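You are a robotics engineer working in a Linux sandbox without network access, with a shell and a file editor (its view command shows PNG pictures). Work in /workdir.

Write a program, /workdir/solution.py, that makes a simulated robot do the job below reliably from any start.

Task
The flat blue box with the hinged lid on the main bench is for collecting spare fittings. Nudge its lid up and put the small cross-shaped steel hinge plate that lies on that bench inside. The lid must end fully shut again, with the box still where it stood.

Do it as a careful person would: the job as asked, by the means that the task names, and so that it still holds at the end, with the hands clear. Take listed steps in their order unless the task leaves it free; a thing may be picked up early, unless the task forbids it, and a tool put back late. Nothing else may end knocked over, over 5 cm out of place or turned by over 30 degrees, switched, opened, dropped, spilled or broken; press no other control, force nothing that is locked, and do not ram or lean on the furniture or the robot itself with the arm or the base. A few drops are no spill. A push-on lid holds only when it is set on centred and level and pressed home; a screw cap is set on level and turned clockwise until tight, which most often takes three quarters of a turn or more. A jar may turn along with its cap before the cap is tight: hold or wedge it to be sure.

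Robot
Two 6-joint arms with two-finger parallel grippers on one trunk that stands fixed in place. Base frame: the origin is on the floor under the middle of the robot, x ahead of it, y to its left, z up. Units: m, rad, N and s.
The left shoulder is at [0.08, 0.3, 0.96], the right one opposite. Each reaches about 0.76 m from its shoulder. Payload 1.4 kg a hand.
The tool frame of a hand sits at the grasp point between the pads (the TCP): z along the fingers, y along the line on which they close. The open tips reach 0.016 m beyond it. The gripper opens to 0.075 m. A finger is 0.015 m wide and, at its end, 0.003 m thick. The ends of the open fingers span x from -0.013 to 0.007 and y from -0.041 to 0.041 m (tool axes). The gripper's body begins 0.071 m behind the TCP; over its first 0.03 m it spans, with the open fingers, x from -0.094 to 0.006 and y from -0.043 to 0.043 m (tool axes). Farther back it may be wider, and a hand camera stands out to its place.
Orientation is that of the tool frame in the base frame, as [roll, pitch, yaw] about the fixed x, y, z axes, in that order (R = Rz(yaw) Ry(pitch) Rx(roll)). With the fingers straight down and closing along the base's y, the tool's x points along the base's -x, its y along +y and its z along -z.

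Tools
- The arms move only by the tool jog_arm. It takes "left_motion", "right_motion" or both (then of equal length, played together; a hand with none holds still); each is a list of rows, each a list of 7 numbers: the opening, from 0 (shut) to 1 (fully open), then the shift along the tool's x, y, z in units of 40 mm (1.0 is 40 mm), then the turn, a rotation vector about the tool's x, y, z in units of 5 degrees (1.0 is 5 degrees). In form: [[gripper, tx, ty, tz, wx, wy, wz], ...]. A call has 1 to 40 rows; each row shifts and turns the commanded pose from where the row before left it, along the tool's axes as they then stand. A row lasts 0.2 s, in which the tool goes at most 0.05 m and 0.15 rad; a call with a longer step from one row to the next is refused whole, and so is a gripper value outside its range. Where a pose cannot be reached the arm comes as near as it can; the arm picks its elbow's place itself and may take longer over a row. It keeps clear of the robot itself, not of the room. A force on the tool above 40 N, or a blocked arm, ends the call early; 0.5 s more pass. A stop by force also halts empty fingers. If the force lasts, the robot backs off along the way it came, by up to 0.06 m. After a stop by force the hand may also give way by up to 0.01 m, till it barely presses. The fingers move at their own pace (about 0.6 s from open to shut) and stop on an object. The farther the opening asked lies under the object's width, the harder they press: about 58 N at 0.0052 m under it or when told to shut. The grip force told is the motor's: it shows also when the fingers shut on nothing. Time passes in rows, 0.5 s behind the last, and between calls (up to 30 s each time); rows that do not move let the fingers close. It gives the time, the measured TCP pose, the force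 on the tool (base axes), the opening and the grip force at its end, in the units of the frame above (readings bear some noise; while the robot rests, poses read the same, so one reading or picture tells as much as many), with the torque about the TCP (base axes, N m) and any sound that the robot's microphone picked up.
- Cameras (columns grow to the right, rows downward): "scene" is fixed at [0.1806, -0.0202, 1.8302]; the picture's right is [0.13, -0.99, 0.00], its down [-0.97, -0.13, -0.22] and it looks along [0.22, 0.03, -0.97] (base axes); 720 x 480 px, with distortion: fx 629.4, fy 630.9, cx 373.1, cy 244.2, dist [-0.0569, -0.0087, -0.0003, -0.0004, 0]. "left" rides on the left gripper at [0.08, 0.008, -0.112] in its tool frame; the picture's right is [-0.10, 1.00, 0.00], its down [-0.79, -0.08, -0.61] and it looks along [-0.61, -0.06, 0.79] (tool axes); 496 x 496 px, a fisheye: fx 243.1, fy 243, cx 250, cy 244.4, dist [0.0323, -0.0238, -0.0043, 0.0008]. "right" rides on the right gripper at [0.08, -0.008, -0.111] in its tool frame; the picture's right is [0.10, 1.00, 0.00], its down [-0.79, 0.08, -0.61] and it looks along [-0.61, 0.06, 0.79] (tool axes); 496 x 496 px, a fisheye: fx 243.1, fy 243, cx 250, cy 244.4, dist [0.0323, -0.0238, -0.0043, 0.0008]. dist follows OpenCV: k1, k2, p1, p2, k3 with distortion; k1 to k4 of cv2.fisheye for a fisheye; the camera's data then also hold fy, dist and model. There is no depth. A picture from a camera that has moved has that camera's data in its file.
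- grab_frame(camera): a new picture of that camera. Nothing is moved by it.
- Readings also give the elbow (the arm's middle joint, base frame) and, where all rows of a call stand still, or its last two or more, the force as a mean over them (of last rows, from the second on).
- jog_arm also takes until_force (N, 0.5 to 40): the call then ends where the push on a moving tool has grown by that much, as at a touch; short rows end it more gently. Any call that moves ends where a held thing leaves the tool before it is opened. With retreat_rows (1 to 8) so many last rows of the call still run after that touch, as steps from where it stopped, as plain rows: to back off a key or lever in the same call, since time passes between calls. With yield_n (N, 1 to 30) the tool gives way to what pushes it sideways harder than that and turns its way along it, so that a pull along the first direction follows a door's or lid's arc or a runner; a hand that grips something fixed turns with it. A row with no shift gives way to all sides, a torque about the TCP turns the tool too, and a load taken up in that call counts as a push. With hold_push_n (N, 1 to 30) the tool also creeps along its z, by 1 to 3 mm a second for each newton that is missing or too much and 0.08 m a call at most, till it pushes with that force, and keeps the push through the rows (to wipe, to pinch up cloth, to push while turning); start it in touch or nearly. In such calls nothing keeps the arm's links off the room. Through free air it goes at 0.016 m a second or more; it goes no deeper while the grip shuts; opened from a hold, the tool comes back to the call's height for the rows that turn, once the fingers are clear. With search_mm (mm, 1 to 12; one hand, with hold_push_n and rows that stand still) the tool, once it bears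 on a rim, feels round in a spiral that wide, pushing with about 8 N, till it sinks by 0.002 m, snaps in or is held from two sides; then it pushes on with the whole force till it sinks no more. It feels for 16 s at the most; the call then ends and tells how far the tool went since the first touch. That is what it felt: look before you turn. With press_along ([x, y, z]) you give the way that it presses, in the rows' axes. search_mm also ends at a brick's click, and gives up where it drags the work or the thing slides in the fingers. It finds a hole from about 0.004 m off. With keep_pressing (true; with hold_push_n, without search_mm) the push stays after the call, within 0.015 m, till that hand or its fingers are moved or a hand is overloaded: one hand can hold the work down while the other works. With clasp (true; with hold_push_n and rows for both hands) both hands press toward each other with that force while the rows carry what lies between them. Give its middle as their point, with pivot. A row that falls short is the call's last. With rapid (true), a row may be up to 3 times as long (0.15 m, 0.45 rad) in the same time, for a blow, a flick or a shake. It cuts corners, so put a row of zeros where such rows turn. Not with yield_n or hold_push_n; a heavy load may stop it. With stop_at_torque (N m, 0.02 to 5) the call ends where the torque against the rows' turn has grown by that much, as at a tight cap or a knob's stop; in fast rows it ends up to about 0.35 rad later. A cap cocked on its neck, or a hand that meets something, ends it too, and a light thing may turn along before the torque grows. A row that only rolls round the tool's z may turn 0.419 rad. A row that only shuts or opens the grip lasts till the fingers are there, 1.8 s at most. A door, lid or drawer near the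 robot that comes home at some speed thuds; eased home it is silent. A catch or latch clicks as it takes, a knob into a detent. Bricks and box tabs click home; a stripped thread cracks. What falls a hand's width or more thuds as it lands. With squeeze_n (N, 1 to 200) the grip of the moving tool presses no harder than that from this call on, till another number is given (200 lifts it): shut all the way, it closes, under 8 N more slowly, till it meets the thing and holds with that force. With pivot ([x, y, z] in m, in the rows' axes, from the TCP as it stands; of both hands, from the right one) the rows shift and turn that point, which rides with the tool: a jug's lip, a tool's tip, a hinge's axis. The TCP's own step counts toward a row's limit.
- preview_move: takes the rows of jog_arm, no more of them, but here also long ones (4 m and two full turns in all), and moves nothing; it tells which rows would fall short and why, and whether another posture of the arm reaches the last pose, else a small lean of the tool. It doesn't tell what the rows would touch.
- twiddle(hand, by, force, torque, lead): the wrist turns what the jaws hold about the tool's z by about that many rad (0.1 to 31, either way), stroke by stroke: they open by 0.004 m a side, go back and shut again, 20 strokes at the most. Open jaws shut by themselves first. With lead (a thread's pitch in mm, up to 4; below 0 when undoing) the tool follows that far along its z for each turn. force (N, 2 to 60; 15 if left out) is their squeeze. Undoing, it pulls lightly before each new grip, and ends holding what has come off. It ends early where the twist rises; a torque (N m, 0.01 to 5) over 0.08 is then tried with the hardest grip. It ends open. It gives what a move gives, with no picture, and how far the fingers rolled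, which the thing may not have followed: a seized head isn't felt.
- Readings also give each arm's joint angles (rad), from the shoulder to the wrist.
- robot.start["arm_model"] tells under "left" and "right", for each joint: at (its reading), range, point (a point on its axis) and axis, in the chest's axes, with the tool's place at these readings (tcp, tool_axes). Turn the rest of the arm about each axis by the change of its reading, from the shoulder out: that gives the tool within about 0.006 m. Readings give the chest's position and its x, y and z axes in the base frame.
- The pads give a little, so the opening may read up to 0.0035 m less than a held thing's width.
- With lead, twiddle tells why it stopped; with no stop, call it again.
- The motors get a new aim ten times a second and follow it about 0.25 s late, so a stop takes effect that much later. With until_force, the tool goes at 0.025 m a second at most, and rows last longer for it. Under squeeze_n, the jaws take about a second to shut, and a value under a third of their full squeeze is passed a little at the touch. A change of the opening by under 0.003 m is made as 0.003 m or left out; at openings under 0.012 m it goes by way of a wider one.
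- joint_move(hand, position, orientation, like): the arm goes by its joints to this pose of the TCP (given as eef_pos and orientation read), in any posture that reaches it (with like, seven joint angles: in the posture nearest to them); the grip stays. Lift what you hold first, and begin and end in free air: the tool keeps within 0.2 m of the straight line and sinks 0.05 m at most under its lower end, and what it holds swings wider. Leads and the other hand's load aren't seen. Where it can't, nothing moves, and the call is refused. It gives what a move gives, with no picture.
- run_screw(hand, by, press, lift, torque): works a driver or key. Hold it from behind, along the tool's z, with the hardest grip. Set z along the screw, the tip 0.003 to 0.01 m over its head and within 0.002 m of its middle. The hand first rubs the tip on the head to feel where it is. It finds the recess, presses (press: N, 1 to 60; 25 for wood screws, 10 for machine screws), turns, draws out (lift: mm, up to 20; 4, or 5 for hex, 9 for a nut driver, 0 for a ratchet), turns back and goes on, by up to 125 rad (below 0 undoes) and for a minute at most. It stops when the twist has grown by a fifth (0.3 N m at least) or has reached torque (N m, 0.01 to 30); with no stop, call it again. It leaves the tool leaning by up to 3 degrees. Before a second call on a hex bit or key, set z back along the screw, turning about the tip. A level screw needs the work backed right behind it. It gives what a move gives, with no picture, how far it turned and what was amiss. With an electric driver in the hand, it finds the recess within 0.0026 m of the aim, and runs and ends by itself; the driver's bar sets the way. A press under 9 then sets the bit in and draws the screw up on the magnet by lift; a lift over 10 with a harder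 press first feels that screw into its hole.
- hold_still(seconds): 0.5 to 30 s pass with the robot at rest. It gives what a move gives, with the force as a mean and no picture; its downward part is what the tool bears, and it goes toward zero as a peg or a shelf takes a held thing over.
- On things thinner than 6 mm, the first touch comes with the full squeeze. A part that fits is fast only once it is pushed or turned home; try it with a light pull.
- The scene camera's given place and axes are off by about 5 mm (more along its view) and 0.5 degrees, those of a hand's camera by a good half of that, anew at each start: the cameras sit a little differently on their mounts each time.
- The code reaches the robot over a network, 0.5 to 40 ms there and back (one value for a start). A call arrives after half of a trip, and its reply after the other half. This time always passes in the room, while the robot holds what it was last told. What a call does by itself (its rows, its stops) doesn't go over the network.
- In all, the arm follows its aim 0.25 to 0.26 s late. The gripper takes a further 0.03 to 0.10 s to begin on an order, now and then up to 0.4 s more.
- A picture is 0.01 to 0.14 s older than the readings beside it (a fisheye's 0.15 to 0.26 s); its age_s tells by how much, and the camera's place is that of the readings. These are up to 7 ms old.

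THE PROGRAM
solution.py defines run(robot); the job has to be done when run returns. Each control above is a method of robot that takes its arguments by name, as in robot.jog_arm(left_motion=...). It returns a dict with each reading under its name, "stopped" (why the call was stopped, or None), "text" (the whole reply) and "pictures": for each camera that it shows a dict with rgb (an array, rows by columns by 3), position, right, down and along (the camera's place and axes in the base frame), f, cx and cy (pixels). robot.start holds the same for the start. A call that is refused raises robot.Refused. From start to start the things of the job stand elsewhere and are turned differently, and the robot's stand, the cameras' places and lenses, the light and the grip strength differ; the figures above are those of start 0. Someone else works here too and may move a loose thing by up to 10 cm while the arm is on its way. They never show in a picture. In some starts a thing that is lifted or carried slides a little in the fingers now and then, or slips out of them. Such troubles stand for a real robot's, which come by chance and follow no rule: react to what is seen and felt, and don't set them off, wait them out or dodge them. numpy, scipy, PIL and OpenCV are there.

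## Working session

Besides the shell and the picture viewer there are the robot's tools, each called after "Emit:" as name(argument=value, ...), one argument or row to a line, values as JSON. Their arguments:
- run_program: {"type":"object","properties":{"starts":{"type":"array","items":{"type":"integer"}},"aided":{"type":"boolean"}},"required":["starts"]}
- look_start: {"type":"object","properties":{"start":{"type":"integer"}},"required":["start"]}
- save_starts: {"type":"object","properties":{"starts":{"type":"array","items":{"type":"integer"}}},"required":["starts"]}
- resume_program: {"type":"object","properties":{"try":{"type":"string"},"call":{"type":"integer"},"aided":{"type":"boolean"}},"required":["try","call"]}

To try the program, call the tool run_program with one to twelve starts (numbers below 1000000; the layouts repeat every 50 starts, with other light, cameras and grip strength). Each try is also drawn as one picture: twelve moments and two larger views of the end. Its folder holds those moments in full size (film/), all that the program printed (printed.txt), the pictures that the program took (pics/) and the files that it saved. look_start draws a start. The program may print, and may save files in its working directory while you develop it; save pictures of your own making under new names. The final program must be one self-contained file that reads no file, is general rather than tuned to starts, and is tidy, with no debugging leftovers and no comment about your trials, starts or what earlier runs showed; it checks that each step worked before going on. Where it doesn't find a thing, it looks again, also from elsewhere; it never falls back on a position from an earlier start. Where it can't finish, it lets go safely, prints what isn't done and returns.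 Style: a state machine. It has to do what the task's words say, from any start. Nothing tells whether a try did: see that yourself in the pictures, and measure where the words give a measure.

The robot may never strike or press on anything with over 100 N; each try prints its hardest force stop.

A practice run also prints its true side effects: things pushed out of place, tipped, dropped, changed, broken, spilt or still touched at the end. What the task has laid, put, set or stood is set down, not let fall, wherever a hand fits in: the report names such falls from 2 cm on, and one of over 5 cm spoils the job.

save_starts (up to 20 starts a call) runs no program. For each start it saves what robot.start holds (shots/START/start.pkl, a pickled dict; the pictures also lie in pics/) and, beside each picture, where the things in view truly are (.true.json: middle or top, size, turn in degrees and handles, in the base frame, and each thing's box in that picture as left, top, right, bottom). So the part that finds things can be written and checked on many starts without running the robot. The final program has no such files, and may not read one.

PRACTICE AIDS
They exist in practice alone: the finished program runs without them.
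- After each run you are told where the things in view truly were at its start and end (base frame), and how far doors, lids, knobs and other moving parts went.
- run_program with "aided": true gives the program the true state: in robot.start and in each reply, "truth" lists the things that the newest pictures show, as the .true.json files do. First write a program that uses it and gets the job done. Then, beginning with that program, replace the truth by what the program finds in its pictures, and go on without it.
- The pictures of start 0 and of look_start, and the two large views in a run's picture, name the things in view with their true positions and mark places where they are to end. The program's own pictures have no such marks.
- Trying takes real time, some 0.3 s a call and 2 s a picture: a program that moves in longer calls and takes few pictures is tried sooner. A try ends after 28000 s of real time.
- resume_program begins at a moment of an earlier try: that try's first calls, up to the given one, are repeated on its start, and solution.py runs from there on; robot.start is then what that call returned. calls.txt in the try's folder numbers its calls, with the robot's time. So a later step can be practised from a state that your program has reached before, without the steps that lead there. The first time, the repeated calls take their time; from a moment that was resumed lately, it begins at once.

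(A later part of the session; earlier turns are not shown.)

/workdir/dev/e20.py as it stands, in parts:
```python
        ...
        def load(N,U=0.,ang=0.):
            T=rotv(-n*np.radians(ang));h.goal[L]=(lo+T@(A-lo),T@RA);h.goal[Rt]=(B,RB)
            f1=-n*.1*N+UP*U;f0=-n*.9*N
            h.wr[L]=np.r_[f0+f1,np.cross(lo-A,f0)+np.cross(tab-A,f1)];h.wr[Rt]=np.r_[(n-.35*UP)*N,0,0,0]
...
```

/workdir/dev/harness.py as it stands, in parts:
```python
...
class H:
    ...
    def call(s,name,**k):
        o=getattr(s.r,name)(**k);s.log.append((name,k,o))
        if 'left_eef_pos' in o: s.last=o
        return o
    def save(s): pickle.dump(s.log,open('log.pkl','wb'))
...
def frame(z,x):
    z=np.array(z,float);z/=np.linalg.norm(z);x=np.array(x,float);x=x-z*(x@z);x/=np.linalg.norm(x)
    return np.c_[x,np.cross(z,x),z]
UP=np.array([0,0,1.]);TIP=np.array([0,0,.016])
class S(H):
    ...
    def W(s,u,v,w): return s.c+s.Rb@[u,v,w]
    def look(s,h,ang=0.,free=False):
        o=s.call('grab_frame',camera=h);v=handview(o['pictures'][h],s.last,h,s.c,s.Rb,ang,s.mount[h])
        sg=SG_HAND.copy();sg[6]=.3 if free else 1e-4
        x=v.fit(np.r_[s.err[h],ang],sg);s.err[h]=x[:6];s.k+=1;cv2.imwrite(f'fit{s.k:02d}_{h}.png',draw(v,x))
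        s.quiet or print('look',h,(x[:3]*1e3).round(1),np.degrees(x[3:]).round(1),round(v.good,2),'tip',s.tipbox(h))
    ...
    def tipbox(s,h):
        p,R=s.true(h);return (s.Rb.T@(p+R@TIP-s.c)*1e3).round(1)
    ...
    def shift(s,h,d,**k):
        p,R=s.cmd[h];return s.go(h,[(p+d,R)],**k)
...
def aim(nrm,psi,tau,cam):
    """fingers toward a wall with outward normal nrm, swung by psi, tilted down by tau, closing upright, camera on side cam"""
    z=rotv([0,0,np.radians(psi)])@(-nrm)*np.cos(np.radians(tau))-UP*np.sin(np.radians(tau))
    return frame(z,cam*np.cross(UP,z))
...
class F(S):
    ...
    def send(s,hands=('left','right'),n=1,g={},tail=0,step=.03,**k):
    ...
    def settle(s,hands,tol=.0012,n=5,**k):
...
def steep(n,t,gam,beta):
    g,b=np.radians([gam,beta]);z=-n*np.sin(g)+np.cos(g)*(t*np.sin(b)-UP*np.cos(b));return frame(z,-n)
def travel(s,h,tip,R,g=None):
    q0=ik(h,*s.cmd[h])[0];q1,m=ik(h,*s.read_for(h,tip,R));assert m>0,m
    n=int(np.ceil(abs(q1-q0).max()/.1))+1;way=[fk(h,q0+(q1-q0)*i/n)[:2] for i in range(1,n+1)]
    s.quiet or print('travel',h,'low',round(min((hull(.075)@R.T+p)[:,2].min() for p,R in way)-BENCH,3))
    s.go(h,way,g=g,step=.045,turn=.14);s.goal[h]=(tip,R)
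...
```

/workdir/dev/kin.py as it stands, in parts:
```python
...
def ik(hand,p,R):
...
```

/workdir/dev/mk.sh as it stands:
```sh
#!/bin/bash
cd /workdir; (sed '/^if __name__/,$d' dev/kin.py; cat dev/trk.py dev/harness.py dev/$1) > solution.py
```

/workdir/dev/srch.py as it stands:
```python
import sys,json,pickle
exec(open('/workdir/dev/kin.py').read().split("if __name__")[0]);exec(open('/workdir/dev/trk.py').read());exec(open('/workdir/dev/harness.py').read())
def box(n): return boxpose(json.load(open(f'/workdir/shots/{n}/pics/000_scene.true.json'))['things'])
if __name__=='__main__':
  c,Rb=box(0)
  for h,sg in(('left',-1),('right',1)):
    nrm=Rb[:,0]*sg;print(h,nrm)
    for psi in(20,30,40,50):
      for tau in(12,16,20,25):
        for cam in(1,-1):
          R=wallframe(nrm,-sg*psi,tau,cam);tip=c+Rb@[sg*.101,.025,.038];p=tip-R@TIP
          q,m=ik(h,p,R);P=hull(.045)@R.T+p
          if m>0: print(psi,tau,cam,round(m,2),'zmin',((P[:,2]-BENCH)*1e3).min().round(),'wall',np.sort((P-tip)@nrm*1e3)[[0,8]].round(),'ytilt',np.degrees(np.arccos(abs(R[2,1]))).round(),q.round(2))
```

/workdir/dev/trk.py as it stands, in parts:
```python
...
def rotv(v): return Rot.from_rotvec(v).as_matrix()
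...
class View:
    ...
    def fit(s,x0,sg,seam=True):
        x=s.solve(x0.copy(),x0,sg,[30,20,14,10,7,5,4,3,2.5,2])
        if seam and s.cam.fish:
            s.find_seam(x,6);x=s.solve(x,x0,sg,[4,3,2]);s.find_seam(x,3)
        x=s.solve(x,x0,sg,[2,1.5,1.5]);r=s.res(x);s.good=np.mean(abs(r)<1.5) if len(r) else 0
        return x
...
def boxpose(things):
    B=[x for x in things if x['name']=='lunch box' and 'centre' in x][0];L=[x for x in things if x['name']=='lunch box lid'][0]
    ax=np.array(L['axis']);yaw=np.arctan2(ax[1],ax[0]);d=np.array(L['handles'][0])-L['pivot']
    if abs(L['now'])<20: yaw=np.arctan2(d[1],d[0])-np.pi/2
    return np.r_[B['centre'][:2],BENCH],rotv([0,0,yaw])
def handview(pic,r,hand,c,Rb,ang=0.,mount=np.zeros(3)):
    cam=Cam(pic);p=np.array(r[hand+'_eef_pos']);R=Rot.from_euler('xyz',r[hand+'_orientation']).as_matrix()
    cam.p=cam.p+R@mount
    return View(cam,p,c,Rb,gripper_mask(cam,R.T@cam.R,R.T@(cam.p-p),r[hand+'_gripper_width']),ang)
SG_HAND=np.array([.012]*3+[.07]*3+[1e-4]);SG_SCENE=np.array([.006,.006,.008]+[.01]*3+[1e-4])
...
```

Emit:
resume_program(
  try="035_start138",
  call=23,
  aided=true,
)

```text
start 138: the program ran to its end; ended at 31 s after 7 calls; force stops 0; side effects: lunch box is still touched; picture: runs/036_start138/film.png
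truly, at the start (base frame, m): hinge plate middle [0.505, 0.274, 0.884], turned -70.0 degrees; lunch box top [0.479, 0.034, 0.884], turned 161.0 degrees; round knob middle [0.535, -0.238, 0.892], turned 90.0 degrees; lunch box middle [0.479, 0.034, 0.901], turned 161.0 degrees; lunch box lid middle [0.48, 0.037, 0.947], turned to -0.0 degrees (shut 0.0, open 105.0); filled trim board middle [0.7, -0.35, 0.889], turned -88.0 degrees; freshly glued block middle [0.41, 0.69, 0.905], turned -88.0 degrees; freshly glued block middle [0.47, 0.69, 0.905], turned -90.0 degrees; dark pine sample middle [0.575, 0.64, 0.89], turned -87.0 degrees; middle runner screw middle [0.74, 0.35, 0.91], slid to 0.0 (shut 0.0, open 0.014); right runner screw middle [0.74, 0.24, 0.896], slid to 0.014 (shut 0.0, open 0.014); mitred return piece middle [0.67, -0.55, 0.889], turned -90.0 degrees
truly, at the end (base frame, m): hinge plate middle [0.505, 0.274, 0.884], turned -70.0 degrees; lunch box lid middle [0.476, 0.025, 0.947], turned to -0.0 degrees (shut 0.0, open 105.0); lunch box middle [0.475, 0.023, 0.902], turned 161.0 degrees; round knob middle [0.535, -0.238, 0.892], turned 90.0 degrees; right runner screw middle [0.74, 0.24, 0.896], slid to 0.014 (shut 0.0, open 0.014); marked drawer front middle [0.74, -0.03, 0.901], turned -90.0 degrees; middle runner screw middle [0.74, 0.35, 0.91], slid to 0.0 (shut 0.0, open 0.014); filled trim board middle [0.7, -0.35, 0.889], turned -88.0 degrees
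truly, parts that move: lunch box lid turns from 0 (shut) to 105 (open) degrees: -0 at the start, -0 to -0 on the way, -0 at the end; middle runner screw slides from 0 (shut) to 14 (open) mm: 0 at the start, 0 to 0 on the way, 0 at the end; right runner screw slides from 0 (shut) to 14 (open) mm: 14 at the start, 14 to 14 on the way, 14 at the end; left runner screw slides from 0 (shut) to 14 (open) mm: 0 at the start, 0 to 0 on the way, 0 at the end
a 24.6 [0.7, 1.1, 0.2] [1.7, 0.2, 1.3] stopped in row 1 (left hand): the arm was blocked (hand on something outside); the commanded pose is now the measured one
b 25.4 [0.7, 1.0, -0.7] [-0.4, -0.8, 2.1] None
after grab 26.1 [1.6, 1.7, -0.2] [0.2, -1.1, 1.1] None
sleep .15 27.0 [1.5, 1.2, -0.8] [0.4, -1.2, 2.0] None
sleep .5 28.2 [0.9, 1.5, -0.1] [-0.2, -1.4, 1.6] None
sleep 2 31.0 [1.2, 0.9, -0.6] [0.5, -1.2, 1.0] None
```

```bash
cd /workdir/dev; cat > blk.py <<'E'
from srch import *
import glob
res=[]
for run in sorted(glob.glob('../runs/0[123]*')):
    try: log=pickle.load(open(run+'/log.pkl','rb'))
    except Exception: continue
    if log[0][2]['time_s']>0: continue
    pose=lambda o,h:(np.array(o[h+'_eef_pos']),Rot.from_euler('xyz',o[h+'_orientation']).as_matrix())
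    cmd={h:pose(log[0][2],h) for h in('left','right')};last=log[0][2]
    for i,(name,a,o) in enumerate(log):
        if name=='joint_move': cmd[a['hand']]=(np.array(a['position']),Rot.from_euler('xyz',a['orientation']).as_matrix());last=o
        if name!='jog_arm': continue
        for h in cmd:
            p,R=cmd[h]
            for r in a.get(h+'_motion',[]): p=p+R@np.array(r[1:4])*.04;R=R@rotv(np.array(r[4:])*np.radians(5))
            cmd[h]=(p,R)
        for h in cmd:
            ref=last if o['stopped'] else o
            if o['stopped'] and h not in o['stopped']: continue
            qc,m=ik(h,*cmd[h]);q=np.delete(ref[h+'_joint angles'],2);lag=np.linalg.norm(cmd[h][0]-pose(ref,h)[0])
            if qc is not None and (lag>.105 or o['stopped']): res.append((run[-12:],i,h[0],round(lag,3),(qc-q).round(2),round(float(np.linalg.norm(ref[h+'_ft_force']))),(o['stopped'] or '')[15:60]))
        last=o
        if o['stopped']: break
ok=[r for r in res if not r[-1]]
for r in res:
    if r[-1]: print(*r)
print();seen=set()
for r in sorted(ok,key=lambda r:-r[3]):
    if r[0] not in seen: seen.add(r[0]);print(*r)
E
python blk.py
```

```text
/026_start38 31 l 0.13 [ 0.17 -0.01  0.01  0.1  -0.36  0.07] 18 1 (left hand): the arm was blocked (hand on s
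/032_start38 28 r 0.069 [ 0.1   0.12 -0.02 -0.19 -0.1   0.03] 28 2 (right hand): the force on the tool passed 
/033_start38 47 l 0.028 [ 0.    0.03  0.06 -0.04  0.    0.  ] 9 1 (left hand): the force on the tool passed i
034_start138 25 l 0.14 [ 0.19 -0.01  0.    0.14 -0.39  0.06] 30 1 (left hand): the arm was blocked (hand on s
034_start188 22 l 0.138 [ 0.18 -0.01  0.01  0.13 -0.39  0.06] 32 1 (left hand): the arm was blocked (hand on s

035_start138 28 l 0.138 [ 0.19 -0.04  0.01  0.11 -0.39  0.08] 8 
/031_start38 35 l 0.132 [ 0.16 -0.03  0.02  0.03 -0.39 -0.02] 30 
034_start138 24 l 0.131 [ 0.18 -0.01  0.    0.13 -0.36  0.05] 30 
/022_start38 21 l 0.13 [ 0.09  0.13  0.09  0.19 -0.11  0.02] 28 
034_start188 21 l 0.13 [ 0.17 -0.01  0.01  0.12 -0.36  0.05] 32 
034_start238 29 l 0.13 [ 0.17 -0.03  0.01  0.07 -0.38 -0.01] 30 
/030_start38 32 l 0.129 [ 0.15 -0.02  0.01  0.06 -0.4   0.05] 31 
033_start138 24 l 0.128 [ 0.15 -0.03  0.01  0.07 -0.38  0.06] 28 
/033_start88 24 l 0.128 [ 0.15 -0.03  0.01  0.08 -0.38  0.07] 32 
/033_start38 21 l 0.126 [ 0.16 -0.02  0.    0.09 -0.36  0.07] 27 
033_start238 23 l 0.123 [ 0.15 -0.03  0.01  0.07 -0.36  0.06] 30 
/025_start38 33 l 0.113 [ 0.13  0.03 -0.09  0.2  -0.34  0.04] 20 
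033_start188 21 l 0.112 [ 0.16 -0.01  0.    0.05 -0.29 -0.01] 25 
/023_start38 49 r 0.111 [ 0.09  0.09 -0.01 -0.3  -0.26  0.  ] 28 
/019_start48 34 r 0.107 [ 0.04  0.15  0.11  0.1   0.08 -0.02] 28 
```

```bash
cd /workdir/dev; sed -i 's/^ok=.*/ok=[r for r in res if not r[-1]]\nfor r in res:\n    if "035" in r[0] or ("034" in r[0] and r[1]<27): print(*r)\nraise SystemExit/' blk.py; python blk.py
```

```text
034_start138 23 l 0.122 [ 0.16 -0.01 -0.    0.12 -0.34  0.05] 29 
034_start138 24 l 0.131 [ 0.18 -0.01  0.    0.13 -0.36  0.05] 30 
034_start138 25 l 0.14 [ 0.19 -0.01  0.    0.14 -0.39  0.06] 30 1 (left hand): the arm was blocked (hand on s
034_start188 20 l 0.121 [ 0.16 -0.01  0.01  0.1  -0.34  0.04] 29 
034_start188 21 l 0.13 [ 0.17 -0.01  0.01  0.12 -0.36  0.05] 32 
034_start188 22 l 0.138 [ 0.18 -0.01  0.01  0.13 -0.39  0.06] 32 1 (left hand): the arm was blocked (hand on s
034_start238 25 l 0.108 [ 0.14 -0.01  0.01  0.09 -0.31  0.01] 24 
034_start238 26 l 0.116 [ 0.16 -0.01  0.01  0.1  -0.34  0.01] 26 
035_start138 23 l 0.123 [ 0.18 -0.01  0.    0.15 -0.32  0.03] 30 
035_start138 26 l 0.137 [ 0.18 -0.03  0.01  0.15 -0.37  0.05] 7 
035_start138 27 l 0.137 [ 0.19 -0.03  0.01  0.12 -0.38  0.06] 7 
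035_start138 28 l 0.138 [ 0.19 -0.04  0.01  0.11 -0.39  0.08] 8 
035_start138 30 l 0.136 [ 0.18 -0.04  0.02  0.08 -0.39  0.1 ] 9 
035_start138 31 l 0.113 [ 0.16  0.02 -0.01  0.12 -0.3   0.08] 7 
035_start138 32 l 0.113 [ 0.16  0.05 -0.02  0.14 -0.28  0.07] 10 
035_start138 33 l 0.114 [ 0.15  0.07 -0.01  0.14 -0.28  0.06] 5 
035_start138 34 l 0.115 [ 0.15  0.07 -0.    0.14 -0.27  0.05] 1 
035_start138 35 l 0.114 [ 0.15  0.09 -0.    0.15 -0.27  0.03] 3 
```

```bash
cd /workdir; cat > solution.py <<'E'
import numpy as np
from scipy.spatial.transform import Rotation as Rot
def run(robot):
    def z(tag,o):
        s=tag
        for h in('left','right'):
            R=Rot.from_euler('xyz',o[h+'_orientation']).as_matrix();s+=' %s %s'%(((o[h+'_eef_pos']+R[:,2]*.016-[.479,.034,.88])*1e3).round(1),o[h+'_ft_force'])
        print(s);return R
    R=z('start',robot.start)
    for i in range(3): z('hold',robot.hold_still(seconds=2))
    for k in(1,1,1,-1,-1,-1):
        d=R.T@[0,0,k*.012]/.04
        robot.jog_arm(left_motion=[[.9338,0,0,0,0,0,0]],right_motion=[[.8,*map(float,d),0,0,0]]);z('step %d'%k,robot.hold_still(seconds=.5));z('   hold',robot.hold_still(seconds=3))
E
```

```text
(no output)
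```

Emit:
resume_program(
  try="035_start138",
  call=20,
  aided=true,
)

```text
start 138: the program ran to its end; ended at 60 s after 21 calls; force stops 0; side effects: lunch box is still touched; lunch box lid is still touched; picture: runs/037_start138/film.png
truly, at the start (base frame, m): hinge plate middle [0.505, 0.274, 0.884], turned -70.0 degrees; lunch box top [0.479, 0.034, 0.884], turned 161.0 degrees; round knob middle [0.535, -0.238, 0.892], turned 90.0 degrees; lunch box middle [0.479, 0.034, 0.901], turned 161.0 degrees; lunch box lid middle [0.48, 0.037, 0.947], turned to -0.0 degrees (shut 0.0, open 105.0); filled trim board middle [0.7, -0.35, 0.889], turned -88.0 degrees; freshly glued block middle [0.41, 0.69, 0.905], turned -88.0 degrees; freshly glued block middle [0.47, 0.69, 0.905], turned -90.0 degrees; dark pine sample middle [0.575, 0.64, 0.89], turned -87.0 degrees; middle runner screw middle [0.74, 0.35, 0.91], slid to 0.0 (shut 0.0, open 0.014); right runner screw middle [0.74, 0.24, 0.896], slid to 0.014 (shut 0.0, open 0.014); mitred return piece middle [0.67, -0.55, 0.889], turned -90.0 degrees
truly, at the end (base frame, m): lunch box lid middle [0.473, 0.025, 0.947], turned to 0.0 degrees (shut 0.0, open 105.0); lunch box middle [0.472, 0.022, 0.902], turned 161.0 degrees; round knob middle [0.535, -0.238, 0.892], turned 90.0 degrees; right runner screw middle [0.74, 0.24, 0.896], slid to 0.014 (shut 0.0, open 0.014); marked drawer front middle [0.74, -0.03, 0.901], turned -90.0 degrees; middle runner screw middle [0.74, 0.35, 0.91], slid to 0.0 (shut 0.0, open 0.014); filled trim board middle [0.7, -0.35, 0.889], turned -88.0 degrees; left runner screw middle [0.74, 0.46, 0.91], slid to 0.0 (shut 0.0, open 0.014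)
truly, parts that move: lunch box lid turns from 0 (shut) to 105 (open) degrees: -0 at the start, -0 to -0 on the way, 0 at the end; middle runner screw slides from 0 (shut) to 14 (open) mm: 0 at the start, 0 to 0 on the way, 0 at the end; right runner screw slides from 0 (shut) to 14 (open) mm: 14 at the start, 14 to 14 on the way, 14 at the end; left runner screw slides from 0 (shut) to 14 (open) mm: 0 at the start, 0 to 0 on the way, 0 at the end
start [-6.9 62.1 37.9] [-1.7, 11.0, -3.2] [-60.6 -58.6  54.3] [-5.7, -11.8, 1.3]
hold [-6.8 61.9 38. ] [0.9, 10.7, -2.5] [-60.9 -59.   53.8] [-5.5, -11.9, 1.5]
hold [-6.8 61.8 38. ] [1.9, 12.0, -2.5] [-61.4 -59.2  52.3] [-5.2, -12.2, 1.0]
hold [-6.8 61.7 38. ] [1.3, 11.8, -2.6] [-61.8 -59.2  52. ] [-6.5, -12.2, 1.0]
step 1 [-7.4 60.2 38. ] [1.9, 11.5, -2.0] [-63.6 -60.   55.1] [-3.0, -9.8, -0.9]
   hold [-7.4 60.2 38. ] [1.6, 10.8, -2.4] [-63.7 -60.   55.4] [-3.7, -10.6, -1.3]
step 1 [-8.4 59.1 37.8] [2.0, 10.2, -2.0] [-62.5 -59.5  67.7] [-3.0, -9.3, -0.4]
   hold [-8.4 59.1 37.8] [1.4, 10.6, -3.5] [-62.6 -59.4  67.9] [-2.5, -9.5, -0.9]
step 1 [-11.3  55.7  37.8] [2.5, 8.6, -2.6] [-67.  -61.9  73.5] [-2.6, -8.3, -1.6]
   hold [-11.3  55.6  37.7] [1.2, 9.3, -2.3] [-67.1 -61.9  73.7] [-2.1, -8.3, -1.4]
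step -1 [-11.3  55.7  37.8] [2.3, 9.4, -3.2] [-67.2 -62.2  70.3] [0.4, -8.4, 2.1]
   hold [-11.3  55.7  37.7] [2.8, 9.2, -2.2] [-67.  -62.2  70.3] [-0.3, -8.6, 3.7]
step -1 [-11.2  55.8  37.7] [1.9, 9.0, -2.2] [-66.4 -62.9  63.9] [-3.3, -10.8, 4.5]
   hold [-11.2  55.8  37.7] [2.0, 10.0, -2.7] [-66.4 -62.9  63.6] [-4.1, -9.7, 5.2]
step -1 [-10.9  56.5  37.6] [2.3, 9.6, -2.6] [-68.6 -64.2  48.9] [-3.7, -11.4, 3.7]
   hold [-10.8  56.6  37.6] [2.0, 9.5, -2.3] [-68.6 -64.2  48.7] [-2.3, -11.5, 4.8]
```

```bash
cd /workdir; cat > solution.py <<'E'
import numpy as np
from scipy.spatial.transform import Rotation as Rot
def run(robot):
    Rb=Rot.from_euler('z',-19,degrees=True).as_matrix();RR={}
    def z(tag,o):
        s=tag;L=[x for x in o['truth'] if x['name']=='lunch box lid'][0]
        for h in('left','right'):
            RR[h]=R=Rot.from_euler('xyz',o[h+'_orientation']).as_matrix();s+=' %s %s'%((Rb.T@(o[h+'_eef_pos']+R[:,2]*.016-[.479,.034,.88])*1e3).round(0),(Rb.T@o[h+'_ft_force']).round(0))
        print(s,L['pivot'][2],L['handles'][0][2])
    z('start',robot.hold_still(seconds=.5))
    for h,g in(('right',.8),('left',.9338)):
        for k in range(6):
            d=RR[h].T@[0,0,-.008]/.04
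            z(h,robot.jog_arm(**{h+'_motion':[[g,*map(float,d),0,0,0]]}))
E
```

```text
(no output)
```

Emit:
resume_program(
  try="035_start138",
  call=20,
  aided=true,
)

```text
start 138: the program ran to its end; ended at 31 s after 13 calls; force stops 0; side effects: lunch box is still touched; lunch box lid is still touched; picture: runs/038_start138/film.png
truly, at the start (base frame, m): hinge plate middle [0.505, 0.274, 0.884], turned -70.0 degrees; lunch box top [0.479, 0.034, 0.884], turned 161.0 degrees; round knob middle [0.535, -0.238, 0.892], turned 90.0 degrees; lunch box middle [0.479, 0.034, 0.901], turned 161.0 degrees; lunch box lid middle [0.48, 0.037, 0.947], turned to -0.0 degrees (shut 0.0, open 105.0); filled trim board middle [0.7, -0.35, 0.889], turned -88.0 degrees; freshly glued block middle [0.41, 0.69, 0.905], turned -88.0 degrees; freshly glued block middle [0.47, 0.69, 0.905], turned -90.0 degrees; dark pine sample middle [0.575, 0.64, 0.89], turned -87.0 degrees; middle runner screw middle [0.74, 0.35, 0.91], slid to 0.0 (shut 0.0, open 0.014); right runner screw middle [0.74, 0.24, 0.896], slid to 0.014 (shut 0.0, open 0.014); mitred return piece middle [0.67, -0.55, 0.889], turned -90.0 degrees
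truly, at the end (base frame, m): lunch box middle [0.485, 0.039, 0.902], turned 163.0 degrees; lunch box lid middle [0.486, 0.042, 0.947], turned to -0.0 degrees (shut 0.0, open 105.0); round knob middle [0.535, -0.238, 0.892], turned 90.0 degrees; right runner screw middle [0.74, 0.24, 0.896], slid to 0.014 (shut 0.0, open 0.014); marked drawer front middle [0.74, -0.03, 0.901], turned -90.0 degrees; middle runner screw middle [0.74, 0.35, 0.91], slid to 0.0 (shut 0.0, open 0.014); filled trim board middle [0.7, -0.35, 0.889], turned -88.0 degrees
truly, parts that move: lunch box lid turns from 0 (shut) to 105 (open) degrees: -0 at the start, -0 to -0 on the way, -0 at the end; middle runner screw slides from 0 (shut) to 14 (open) mm: 0 at the start, 0 to 0 on the way, 0 at the end; right runner screw slides from 0 (shut) to 14 (open) mm: 14 at the start, 14 to 14 on the way, 14 at the end
start [-27.  56.  38.] [-3. 10. -2.] [-38. -75.  54.] [ -1. -13.   2.] 0.925 0.931
right [-27.  56.  38.] [-2. 12. -2.] [-38. -77.  46.] [ -0. -14.   4.] 0.925 0.931
right [-26.  56.  38.] [-2. 12. -1.] [-39. -77.  43.] [  3. -11.   9.] 0.925 0.931
right [-26.  58.  37.] [-2. 11. -4.] [-37. -75.  42.] [ -1. -15.   9.] 0.925 0.931
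right [-25.  60.  36.] [-2. 12. -2.] [-36. -72.  42.] [ -2. -16.  11.] 0.925 0.931
right [-24.  62.  35.] [-3. 13. -3.] [-35. -69.  41.] [ -1. -17.  14.] 0.925 0.931
right [-24.  65.  34.] [-1. 14. -2.] [-34. -65.  41.] [ -1. -18.  16.] 0.925 0.931
left [-22.  66.  30.] [ 0. 15. -0.] [-33. -64.  41.] [ -1. -17.  14.] 0.925 0.931
left [-22.  65.  23.] [ 2. 16. -1.] [-33. -64.  41.] [ -0. -18.  14.] 0.925 0.931
left [-23.  64.  16.] [-2. 15. -1.] [-33. -64.  41.] [ -0. -17.  14.] 0.925 0.931
left [-19.  64.  17.] [ 3. 17.  4.] [-33. -64.  41.] [ -0. -18.  14.] 0.925 0.931
left [-16.  64.  17.] [ 3. 19.  7.] [-33. -64.  41.] [  1. -18.  14.] 0.925 0.931
left [-14.  64.  18.] [ 4. 18.  8.] [-33. -64.  41.] [  1. -17.  14.] 0.925 0.931
```

```bash
cd /workdir/dev; cat > e21.py <<'E'
def run(robot):
    h=F(robot);n=h.Rb[:,1];u=h.Rb[:,0];L,Rt='left','right'
    for a in(L,Rt):
        if h.mount[a] is None: h.mount[a]=np.zeros(3)
    def rebox(): h.c,h.Rb=boxpose(h.last['truth'])
    try:
        for a in(L,Rt): h.shift(a,UP*.11)
        t=np.radians(38);RB=frame(n*np.cos(t)-UP*np.sin(t),-UP)
        B=h.W(-.04,-.069,.057)+RB[:,0]*.005;h.travel(Rt,B-n*.02+UP*.09,RB,.8);h.goal[Rt]=(B-n*.02+UP*.04,RB);h.send([Rt]);h.look(Rt)
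        Z=lambda a:rotv([0,0,np.radians(a)])
        S0=steep(n,u,30,0)
        for name,R,g,side,uu in(('flat shut',S0,0,0,-.055),('outer corner',Z(20)@S0,0,0,-.055),('pad edge 20',Z(20)@S0,.6,1,-.068),('pad edge 8',Z(8)@S0,1,1,-.068),('end-on',aim(n,30,22,-1),0,0,-.055)):
            rebox();n=h.Rb[:,1];B=h.W(-.045,-.069,.057)+RB[:,0]*.005
            y=R[:,1]*np.sign(R[:,1]@u);off=y*g*.0375*side+(R[:,0]*.006 if name!='end-on' else 0)
            A=h.W(uu,.0695,.040)-off
            h.travel(L,A+n*.02+UP*.07,R,g);h.goal[L]=(A+n*.02+UP*.02,R);h.settle([L],tol=.003);h.look(L)
            h.goal={L:(A+n*.012+UP*.015,R),Rt:(B-n*.004,RB)};h.settle([L,Rt],tol=.002);free=[]
            for k in range(3): h.shift(L,-UP*.006);free.append(h.Rb.T@h.last['left_ft_force'])
            h.goal[L]=(A+n*.003,R);h.settle([L],tol=.002);h.goal={L:(A,R),Rt:(B,RB)}
            for N in(5,12,20):
                f=-n*N+UP*.15*N;h.wr[L]=np.r_[f,np.cross(off,f)];h.wr[Rt]=np.r_[(n-.4*UP)*N,0,0,0];h.send(n=2)
            z0=h.tipbox(L)[2];out=[]
            for k in range(12):
                Fb=h.Rb.T@h.last['left_ft_force'];out.append('%.0f:%.0f/%.0f'%(h.tipbox(L)[2],Fb[2],Fb[1]))
                if h.tipbox(L)[2]<z0-12 or h.last['stopped']: break
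                h.shift(L,-UP*.007)
            print(name,'free',np.mean(free[1:],0).round(1),' '.join(out))
            h.wr={a:np.zeros(6) for a in(L,Rt)};h.send(n=4);h.goal={L:(A+n*.03,R),Rt:(B-n*.015+UP*.005,RB)};h.send(n=2);h.goal[L]=(A+n*.03+UP*.07,R);h.send([L])
    finally: h.save()
E
./mk.sh e21.py
```

```text
(no output)
```

Emit:
run_program(
  starts=[138],
  aided=true,
)

```text
start 138: the program crashed; ended at 8 s after 5 calls; force stops 0; side effects: none; picture: runs/039_start138/film.png
truly, at the start (base frame, m): hinge plate middle [0.505, 0.274, 0.884], turned -70.0 degrees; lunch box top [0.479, 0.034, 0.884], turned 161.0 degrees; round knob middle [0.535, -0.238, 0.892], turned 90.0 degrees; lunch box middle [0.479, 0.034, 0.901], turned 161.0 degrees; lunch box lid middle [0.48, 0.037, 0.947], turned to -0.0 degrees (shut 0.0, open 105.0); filled trim board middle [0.7, -0.35, 0.889], turned -88.0 degrees; freshly glued block middle [0.41, 0.69, 0.905], turned -88.0 degrees; freshly glued block middle [0.47, 0.69, 0.905], turned -90.0 degrees; dark pine sample middle [0.575, 0.64, 0.89], turned -87.0 degrees; middle runner screw middle [0.74, 0.35, 0.91], slid to 0.0 (shut 0.0, open 0.014); right runner screw middle [0.74, 0.24, 0.896], slid to 0.014 (shut 0.0, open 0.014); mitred return piece middle [0.67, -0.55, 0.889], turned -90.0 degrees
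truly, at the end (base frame, m): hinge plate middle [0.505, 0.274, 0.884], turned -70.0 degrees; lunch box lid middle [0.48, 0.037, 0.947], turned to -0.0 degrees (shut 0.0, open 105.0); lunch box middle [0.479, 0.034, 0.901], turned 161.0 degrees; round knob middle [0.535, -0.238, 0.892], turned 90.0 degrees; marked drawer front middle [0.74, -0.03, 0.901], turned -90.0 degrees; freshly glued block middle [0.41, 0.69, 0.905], turned -88.0 degrees; filled trim board middle [0.7, -0.35, 0.889], turned -88.0 degrees; freshly glued block middle [0.47, 0.69, 0.905], turned -90.0 degrees; middle runner screw middle [0.74, 0.35, 0.91], slid to 0.0 (shut 0.0, open 0.014); dark pine sample middle [0.575, 0.64, 0.89], turned -87.0 degrees; right runner screw middle [0.74, 0.24, 0.896], slid to 0.014 (shut 0.0, open 0.014)
truly, parts that move: lunch box lid turns from 0 (shut) to 105 (open) degrees: -0 at the start, -0 to -0 on the way, -0 at the end; middle runner screw slides from 0 (shut) to 14 (open) mm: 0 at the start, 0 to 0 on the way, 0 at the end; right runner screw slides from 0 (shut) to 14 (open) mm: 14 at the start, 14 to 14 on the way, 14 at the end
Traceback (most recent call last):
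  File "solution.py", line 388, in run
    h.travel(L,A+n*.02+UP*.07,R,g);h.goal[L]=(A+n*.02+UP*.02,R);h.settle([L],tol=.003);h.look(L)
    ~~~~~~~~^^^^^^^^^^^^^^^^^^^^^^
  File "solution.py", line 347, in travel
    q0=ik(h,*s.cmd[h])[0];q1,m=ik(h,*s.read_for(h,tip,R));assert m>0,m
                                                                 ^^^
AssertionError: -0.11688260065418676
```

```bash
cd /workdir/dev; cat > g2.py <<'E'
from srch import *
c,Rb=box(38);n=Rb[:,1];u=Rb[:,0];W=lambda *p:c+Rb@p;Z=lambda a:rotv([0,0,np.radians(a)])
for b in(0,10,15):
  S0=steep(n,u,30,b)
  for name,R,g,side,uu in(('flat shut',S0,0,0,-.055),('outer corner',Z(20)@S0,0,0,-.055),('pad edge 20',Z(-20)@S0,.6,1,-.068),('pad edge +20',Z(20)@S0,.6,1,-.068),('pad edge 8',Z(8)@S0,1,1,-.068),('end-on',aim(n,30,22,-1),0,0,-.055)):
    y=R[:,1]*np.sign(R[:,1]@u);off=y*g*.0375*side;A=W(uu,.0695,.040)-off
    o=[ik('left',A+d-R@TIP,R) for d in(0,n*.02+UP*.07)];print(b,name,[round(x[1],2) for x in o],o[1][0].round(2) if o[1][0] is not None else '','pad faces wall',round(y@n,2))
E
python g2.py
```

```text
0 flat shut [np.float64(0.22), np.float64(-0.12)] [0.09 0.76 0.86 1.65 1.06 1.3 ] pad faces wall 0.0
0 outer corner [np.float64(0.31), np.float64(0.25)] [0.09 0.46 1.33 1.28 1.05 1.7 ] pad faces wall 0.34
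0 pad edge 20 [np.float64(-0.03), np.float64(-0.42)] [0.1  0.93 0.56 1.95 1.14 0.93] pad faces wall -0.34
0 pad edge +20 [np.float64(0.3), np.float64(0.31)] [0.09 0.32 1.53 1.23 1.05 1.69] pad faces wall 0.34
0 pad edge 8 [np.float64(0.45), np.float64(0.15)] [0.07 0.41 1.41 1.39 1.05 1.43] pad faces wall 0.14
0 end-on [np.float64(0.4), np.float64(0.38)] [-0.03  0.45  1.64  0.65  0.42  0.43] pad faces wall -0.32
10 flat shut [np.float64(0.48), np.float64(0.17)] [0.08 0.57 1.18 1.37 1.02 1.28] pad faces wall 0.0
10 outer corner [np.float64(0.3), np.float64(0.36)] [0.09 0.32 1.56 1.03 1.07 1.7 ] pad faces wall 0.34
10 pad edge 20 [np.float64(0.2), np.float64(-0.12)] [0.07 0.72 0.96 1.65 1.05 0.87] pad faces wall -0.34
10 pad edge +20 [np.float64(0.3), np.float64(0.36)] [0.09 0.18 1.74 0.98 1.07 1.7 ] pad faces wall 0.34
10 pad edge 8 [np.float64(0.57), np.float64(0.4)] [0.06 0.27 1.63 1.14 1.03 1.42] pad faces wall 0.14
10 end-on [np.float64(0.4), np.float64(0.38)] [-0.03  0.45  1.64  0.65  0.42  0.43] pad faces wall -0.32
15 flat shut [np.float64(0.61), np.float64(0.3)] [0.07 0.49 1.31 1.23 1.   1.28] pad faces wall 0.0
15 outer corner [np.float64(0.3), np.float64(0.36)] [0.1  0.25 1.66 0.91 1.08 1.7 ] pad faces wall 0.33
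15 pad edge 20 [np.float64(0.32), np.float64(0.0)] [0.05 0.65 1.09 1.53 1.   0.84] pad faces wall -0.33
15 pad edge +20 [np.float64(0.3), np.float64(0.36)] [0.1  0.12 1.83 0.86 1.08 1.7 ] pad faces wall 0.33
15 pad edge 8 [np.float64(0.57), np.float64(0.53)] [0.06 0.21 1.74 1.01 1.02 1.42] pad faces wall 0.13
15 end-on [np.float64(0.4), np.float64(0.38)] [-0.03  0.45  1.64  0.65  0.42  0.43] pad faces wall -0.32
```

```bash
cd /workdir/dev; sed -i "s/S0=steep(n,u,30,0)/S0=steep(n,u,30,10)/; s/Z(20)@S0,.6,1/Z(20)@S0,.85,1/" e21.py; ./mk.sh e21.py
```

```text
(no output)
```

Emit:
run_program(
  starts=[138],
  aided=true,
)

```text
start 138: the program crashed; ended at 123 s after 136 calls; force stops 1, the hardest at 41 N; side effects: lunch box was pushed out of place; picture: runs/040_start138/film.png
truly, at the start (base frame, m): hinge plate middle [0.505, 0.274, 0.884], turned -70.0 degrees; lunch box top [0.479, 0.034, 0.884], turned 161.0 degrees; round knob middle [0.535, -0.238, 0.892], turned 90.0 degrees; lunch box middle [0.479, 0.034, 0.901], turned 161.0 degrees; lunch box lid middle [0.48, 0.037, 0.947], turned to -0.0 degrees (shut 0.0, open 105.0); filled trim board middle [0.7, -0.35, 0.889], turned -88.0 degrees; freshly glued block middle [0.41, 0.69, 0.905], turned -88.0 degrees; freshly glued block middle [0.47, 0.69, 0.905], turned -90.0 degrees; dark pine sample middle [0.575, 0.64, 0.89], turned -87.0 degrees; middle runner screw middle [0.74, 0.35, 0.91], slid to 0.0 (shut 0.0, open 0.014); right runner screw middle [0.74, 0.24, 0.896], slid to 0.014 (shut 0.0, open 0.014); mitred return piece middle [0.67, -0.55, 0.889], turned -90.0 degrees
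truly, at the end (base frame, m): hinge plate middle [0.483, 0.298, 0.884], turned -59.0 degrees; lunch box lid middle [0.568, 0.222, 0.947], turned to -0.0 degrees (shut 0.0, open 105.0); lunch box middle [0.571, 0.222, 0.902], turned -87.0 degrees; right runner screw middle [0.74, 0.24, 0.896], slid to 0.014 (shut 0.0, open 0.014); marked drawer front middle [0.74, -0.03, 0.901], turned -90.0 degrees; middle runner screw middle [0.74, 0.35, 0.91], slid to 0.0 (shut 0.0, open 0.014); round knob middle [0.535, -0.238, 0.892], turned 90.0 degrees
truly, parts that move: lunch box lid turns from 0 (shut) to 105 (open) degrees: -0 at the start, -0 to -0 on the way, -0 at the end; middle runner screw slides from 0 (shut) to 14 (open) mm: 0 at the start, 0 to 0 on the way, 0 at the end; right runner screw slides from 0 (shut) to 14 (open) mm: 14 at the start, 14 to 14 on the way, 14 at the end; left runner screw slides from 0 (shut) to 14 (open) mm: 0 at the start, 0 to 0 on the way, 0 at the end; cordless drill chuck turns from 0 (shut) to 360 (open) degrees: 0 at the start, 0 to 0 on the way, 0 at the end
flat shut free [1.8 0.6 2.4] 42:-3/17 41:-1/20 37:-1/17 31:-1/19 24:-1/18
outer corner free [ 0.6 -0.2  1.2] 44:-3/19 41:-0/21 38:2/18 36:3/18 31:2/18
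pad edge 20 free [-0.1  0.3  1.5] 37:-2/7 59:-0/0 59:3/0 55:3/1 49:3/-0 48:5/1 35:3/1 30:3/0 22:2/1
pad edge 8 free [ 0.5 -0.1  2. ] 102:-3/1 104:0/-5 100:1/0 95:2/-1 88:2/1
stop 135 stopped in row 1 (left hand): the force on the tool passed its limit at 41 N (the readings
end-on free [ 4.2  9.3 23.3] 72:10/10 71:14/13 71:17/14 71:21/16 72:20/19 72:22/19 72:24/20 69:26/21 69:29/24 84:6/4
Traceback (most recent call last):
  File "solution.py", line 400, in run
    h.wr={a:np.zeros(6) for a in(L,Rt)};h.send(n=4);h.goal={L:(A+n*.03,R),Rt:(B-n*.015+UP*.005,RB)};h.send(n=2);h.goal[L]=(A+n*.03+UP*.07,R);h.send([L])
                                                                                                    ~~~~~~^^^^^
  File "solution.py", line 312, in send
    C={h:fk(h,s.qcmd(h))[:2] for h in hands}
              ~~~~~~^^^
  File "solution.py", line 309, in qcmd
    q=s.qdes(h);R=s.goal[h][1];w=s.wr[h].copy();w[3:]+=np.cross(R@TIP,w[:3])
  File "solution.py", line 306, in qdes
    tip,R=s.goal[h];q,m=ik(h,*s.read_for(h,tip,R));assert q is not None,(h,m)
                                                          ^^^^^^^^^^^^^
AssertionError: ('right', np.float64(-0.043587274871632886))
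```

```bash
cd /workdir; cat dev/fr.py | cut -c1-200; for r in 007_start48 008_start48 009_start48 010_start48 011_start0 012_start48 013_start48 014_start48 015_start22 016_start22 017_start38 018_start38 019_start48 020_start38 021_start38; do echo "== $r: $(sed -n '/^def run/,$p' runs/$r/solution.py | wc -l) lines; $(sed -n '/^def run/,$p' runs/$r/solution.py | sed -n 4,5p | tr -s ' ' | cut -c1-130 | tr '\n' ' ')"; done
```

```text
import pickle,numpy as np
np.set_printoptions(precision=1,suppress=True,linewidth=200)
for s in(22,48):
  D=pickle.load(open(f'../runs/007_start{s}/fr.pkl','rb'))
  for a in('left','right'):
    C=np.array([d[1] for d in D if d[0]==a]);M=np.array([d[2] for d in D if d[0]==a])
    e=(M-C)[1:]*1e3;dm=np.diff(M,axis=0)*1e3
    print(s,a)
    for j in range(6):
        up=e[dm[:,j]>3,j];dn=e[dm[:,j]<-3,j]
        print('  j',j,'up %.1f sd %.1f  down %.1f sd %.1f'%(up.mean(),up.std(),dn.mean(),dn.std()),' still range %.1f %.1f'%(e[:,j].min(),e[:,j].max()))
print(np.c_[np.diff(C,axis=0)[:,2]*1e3,dm[:,2],e[:,2]].T)
== 007_start48: 16 lines;  try:  for a in('left','right'): 
== 008_start48: 9 lines;  for a in('left','right'):  p,R=h.cmd[a];o=h.go(a,[(p+[0,0,.10],R)]) 
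== 009_start48: 10 lines;  for a in('left','right'): h.shift(a,UP*.11)  RA=aim(n,35,17,-1);RB=aim(-n,-35,25,1) 
== 010_start48: 15 lines;  h.g={'left':0,'right':0}  try: 
== 011_start0: 22 lines;  for b in('left','right'): h.shift(b,UP*.11)  def rebox(): h.c=np.r_[h.thing('lunch box',h.last)['centre'][:2],BENCH];h.Rb=boxpose(h.last['truth'])[1] 
== 012_start48: 13 lines;  h.shift(a,UP*.11)  for tilt in(20,55): 
== 013_start48: 13 lines;  h.shift(a,UP*.11)  for tilt in(15,35): 
== 014_start48: 15 lines;  for a in(L,Rt): h.shift(a,UP*.11)  RA=aim(n,35,17,-1);z=unit(.5*n+np.array([.35,0,-1]));RB=frame(z,[-1,0,0]) 
== 015_start22: 17 lines;  for a in(L,Rt): h.shift(a,UP*.11)  tau=np.radians(30);RA=frame(-d*np.cos(tau)-UP*np.sin(tau),-UP);RB=aim(n,25,17,-1) 
== 016_start22: 17 lines;  for a in(L,Rt): h.shift(a,UP*.11)  tau=np.radians(30);RA=frame(-d*np.cos(tau)-UP*np.sin(tau),-UP);RB=aim(n,25,17,-1) 
== 017_start38: 18 lines;  for a in(L,Rt): h.shift(a,UP*.11)  lo=h.W(-.025,.0643,.017) 
== 018_start38: 18 lines;  for a in(L,Rt): h.shift(a,UP*.11)  lo=h.W(-.025,.0643,.017) 
== 019_start48: 17 lines;  for a in(L,Rt): h.shift(a,UP*.11)  RA=aim(n,35,17,-1);z=unit(.45*n+np.array([.35,0,-1]));RB=frame(z,[-1,0,0]) 
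== 020_start38: 18 lines;  for a in(L,Rt): h.shift(a,UP*.11)  lo=h.W(-.025,.0643,.017) 
== 021_start38: 16 lines;  for a in(L,Rt): h.shift(a,UP*.11)  RB=aim(-n,-10,28,1);B=h.W(0,-.073,.040) 
```

```bash
cd /workdir/dev; cat > e22.py <<'E'
def run(robot):
    h=F(robot);n=h.Rb[:,1];u=h.Rb[:,0];L,Rt='left','right'
    for a in(L,Rt):
        if h.mount[a] is None: h.mount[a]=np.zeros(3)
    def rebox(): h.c,h.Rb=boxpose(h.last['truth'])
    try:
        for a in(L,Rt): h.shift(a,UP*.11)
        V=frame(-UP,[-1,0,0]);Vn=frame(-UP,-n);T=lambda R,ax,a:R@rotv(np.radians(a)*np.eye(3)[ax])
        for name,R,g,side in(('end-on',V,0,0),('flat side',T(V,1,-30),0,0),('sloped side',T(Vn,1,25),0,0),('outer',rotv(-n*.45)@Vn,0,0),('pad edge',rotv(-n*.35)@Vn,1,1)):
            rebox();y=R[:,1]*np.sign(R[:,1]@u);off=y*g*.0375*side;A=h.W(-.055,.035,.073)-off
            m=min(ik(L,A+d-R@TIP,R)[1] for d in(UP*.06,-n*.04))
            if m<.05: print(name,'no reach',m);continue
            h.travel(L,A+UP*.06,R,g);h.settle([L],tol=.004);h.look(L);h.goal[L]=(A+UP*.012+n*.02,R);h.settle([L],tol=.004);free=[]
            for k in range(3): h.goal[L]=(A+UP*.012+n*(.02-.01*k-.01),R);h.send([L]);free.append(h.Rb.T@h.last['left_ft_force'])
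            h.goal[L]=(A+UP*.003,R);h.settle([L],tol=.003);h.goal[L]=(A,R)
            f=-UP*15;h.wr[L]=np.r_[f,np.cross(off,f)];h.send([L],n=4);t0=h.tipbox(L);out=[]
            for k in range(1,9):
                f=-UP*15-n*1.7*k;h.wr[L]=np.r_[f,np.cross(off,f)];h.send([L]);Fb=h.Rb.T@h.last['left_ft_force'];c=boxpose(h.last['truth'])[0]
                d=t0[1]-h.tipbox(L)[1];out.append('%.0f,%.0f:%.0f/%.0f'%(d,(h.c-c)@n*1e3,Fb[1],Fb[2]))
                if d>18 or h.last['stopped']: break
            print(name,'free',np.mean(free[1:],0).round(1),' '.join(out))
            h.wr[L]=np.r_[-UP*15,np.cross(off,-UP*15)];h.goal[L]=(A+n*.025*((h.c-c)@n>.005),R);h.send([L],n=4)
            h.wr[L]=np.zeros(6);h.goal[L]=(A+UP*.06,R);h.send([L],n=4)
    finally: h.save()
E
./mk.sh e22.py
```

```text
(no output)
```

Emit:
run_program(
  starts=[138,38],
  aided=true,
)

```text
start 138: the program ran to its end; ended at 58 s after 64 calls; force stops 0; side effects: lunch box was pushed out of place; picture: runs/041_start138/film.png
truly, at the start (base frame, m): hinge plate middle [0.505, 0.274, 0.884], turned -70.0 degrees; lunch box top [0.479, 0.034, 0.884], turned 161.0 degrees; round knob middle [0.535, -0.238, 0.892], turned 90.0 degrees; lunch box middle [0.479, 0.034, 0.901], turned 161.0 degrees; lunch box lid middle [0.48, 0.037, 0.947], turned to -0.0 degrees (shut 0.0, open 105.0); filled trim board middle [0.7, -0.35, 0.889], turned -88.0 degrees; freshly glued block middle [0.41, 0.69, 0.905], turned -88.0 degrees; freshly glued block middle [0.47, 0.69, 0.905], turned -90.0 degrees; dark pine sample middle [0.575, 0.64, 0.89], turned -87.0 degrees; middle runner screw middle [0.74, 0.35, 0.91], slid to 0.0 (shut 0.0, open 0.014); right runner screw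 middle [0.74, 0.24, 0.896], slid to 0.014 (shut 0.0, open 0.014); mitred return piece middle [0.67, -0.55, 0.889], turned -90.0 degrees
truly, at the end (base frame, m): hinge plate middle [0.505, 0.274, 0.884], turned -70.0 degrees; lunch box lid middle [0.44, 0.098, 0.947], turned to -0.0 degrees (shut 0.0, open 105.0); lunch box middle [0.44, 0.095, 0.902], turned 163.0 degrees; round knob middle [0.535, -0.238, 0.892], turned 90.0 degrees; right runner screw middle [0.74, 0.24, 0.896], slid to 0.014 (shut 0.0, open 0.014); filled trim board middle [0.7, -0.35, 0.889], turned -88.0 degrees; marked drawer front middle [0.74, -0.03, 0.901], turned -90.0 degrees; middle runner screw middle [0.74, 0.35, 0.91], slid to 0.0 (shut 0.0, open 0.014); mitred return piece middle [0.67, -0.55, 0.889], turned -90.0 degrees
truly, parts that move: lunch box lid turns from 0 (shut) to 105 (open) degrees: -0 at the start, -0 to -0 on the way, -0 at the end; middle runner screw slides from 0 (shut) to 14 (open) mm: 0 at the start, 0 to 0 on the way, 0 at the end; right runner screw slides from 0 (shut) to 14 (open) mm: 14 at the start, 14 to 14 on the way, 14 at the end
end-on no reach -0.16502159294733837
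flat side free [-7.3  3.5 -3.1] 1,-2:1/23 4,-2:2/24 5,-2:4/21 6,-2:4/23 7,-2:6/22 8,-2:9/21 12,2:8/21 38,28:6/22
sloped side no reach -0.07545078168990527
outer free [1.9 0.5 0.8] 2,0:2/19 4,0:1/17 5,0:5/17 12,8:4/17 22,17:5/18
pad edge free [-0.2  0.7  1.4] 2,0:2/19 4,0:2/19 5,0:4/19 10,5:6/17 20,14:5/16

start 38: the program ran to its end; ended at 57 s after 64 calls; force stops 0; side effects: lunch box was pushed out of place; picture: runs/041_start38/film.png
truly, at the start (base frame, m): hinge plate middle [0.505, 0.274, 0.884], turned -70.0 degrees; lunch box top [0.479, 0.034, 0.884], turned 161.0 degrees; round knob middle [0.535, -0.238, 0.892], turned 90.0 degrees; lunch box middle [0.479, 0.034, 0.901], turned 161.0 degrees; lunch box lid middle [0.48, 0.037, 0.947], turned to -0.0 degrees (shut 0.0, open 105.0); filled trim board middle [0.7, -0.35, 0.889], turned -88.0 degrees; freshly glued block middle [0.41, 0.69, 0.905], turned -88.0 degrees; freshly glued block middle [0.47, 0.69, 0.905], turned -90.0 degrees; dark pine sample middle [0.575, 0.64, 0.89], turned -87.0 degrees; middle runner screw middle [0.74, 0.35, 0.91], slid to 0.0 (shut 0.0, open 0.014); right runner screw middle [0.74, 0.24, 0.896], slid to 0.014 (shut 0.0, open 0.014); mitred return piece middle [0.67, -0.55, 0.889], turned -90.0 degrees
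truly, at the end (base frame, m): hinge plate middle [0.505, 0.274, 0.884], turned -70.0 degrees; lunch box lid middle [0.447, 0.082, 0.947], turned to -0.0 degrees (shut 0.0, open 105.0); lunch box middle [0.446, 0.079, 0.902], turned 162.0 degrees; round knob middle [0.535, -0.238, 0.892], turned 90.0 degrees; right runner screw middle [0.74, 0.24, 0.896], slid to 0.014 (shut 0.0, open 0.014); filled trim board middle [0.7, -0.35, 0.889], turned -88.0 degrees; marked drawer front middle [0.74, -0.03, 0.901], turned -90.0 degrees; middle runner screw middle [0.74, 0.35, 0.91], slid to 0.0 (shut 0.0, open 0.014)
truly, parts that move: lunch box lid turns from 0 (shut) to 105 (open) degrees: -0 at the start, -0 to -0 on the way, -0 at the end; middle runner screw slides from 0 (shut) to 14 (open) mm: 0 at the start, 0 to 0 on the way, 0 at the end; right runner screw slides from 0 (shut) to 14 (open) mm: 14 at the start, 14 to 14 on the way, 14 at the end
end-on no reach -0.16502159294733837
flat side free [-2.5  0.8 -0.9] 3,0:1/22 4,0:3/24 5,0:4/23 6,0:5/23 7,0:7/21 10,2:8/23 31,24:7/21
sloped side no reach -0.09014156827839015
outer free [-0.3  1.1 -1. ] 2,0:2/17 3,0:4/20 4,0:7/18 13,9:4/19 21,17:5/17
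pad edge free [-0.6  1.2  0.2] 2,0:2/17 3,0:4/18 5,0:4/17 12,8:5/18 20,16:5/17
```

```bash
cd /workdir/dev; cat > e23.py <<'E'
def run(robot):
    h=F(robot);h.mount={a:np.zeros(3) for a in('left','right')};h.g={'left':.9338,'right':.8};f=lambda v:' '.join('%.1f'%x for x in v)
    def see(a,tag):
        o=h.call('grab_frame',camera=a);c,Rb=boxpose(h.last['truth']);v=handview(o['pictures'][a],h.last,a,c,Rb,0.,h.mount[a])
        sg=SG_HAND.copy();sg[:3]=.03;sg[3:6]=.15;x=v.fit(np.r_[h.err[a],0],sg);h.err[a]=x[:6]
        p0,R0=h.pose(a);p=p0+x[:3];R=rotv(x[3:6])@R0;w=h.last[a+'_gripper_width']/2+.0015
        print(tag,a[0],'read',f(Rb.T@(p0+R0@TIP-c)*1e3),'| true',*[f(Rb.T@(p+R@[.005 if a=='left' else -.005,k*w,.016]-c)*1e3)+' ;' for k in(1,-1)],'rot',f(np.degrees(Rb.T@x[3:6])),'F',f(Rb.T@h.last[a+'_ft_force']),round(v.good,2))
    try:
        h.call('hold_still',seconds=.5)
        for a,steps in(('right',(-1,-1,-1)),('left',(-1,-1,-1,1,1,1,1))):
            see(a,'start')
            for k in steps:
                d=h.pose(a)[1].T@[0,0,k*.007]/.04;h.call('jog_arm',**{a+'_motion':[[h.g[a],*map(float,d),0,0,0]]});h.call('hold_still',seconds=.5);see(a,k)
    finally: h.save()
E
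./mk.sh e23.py
```

```text
(no output)
```

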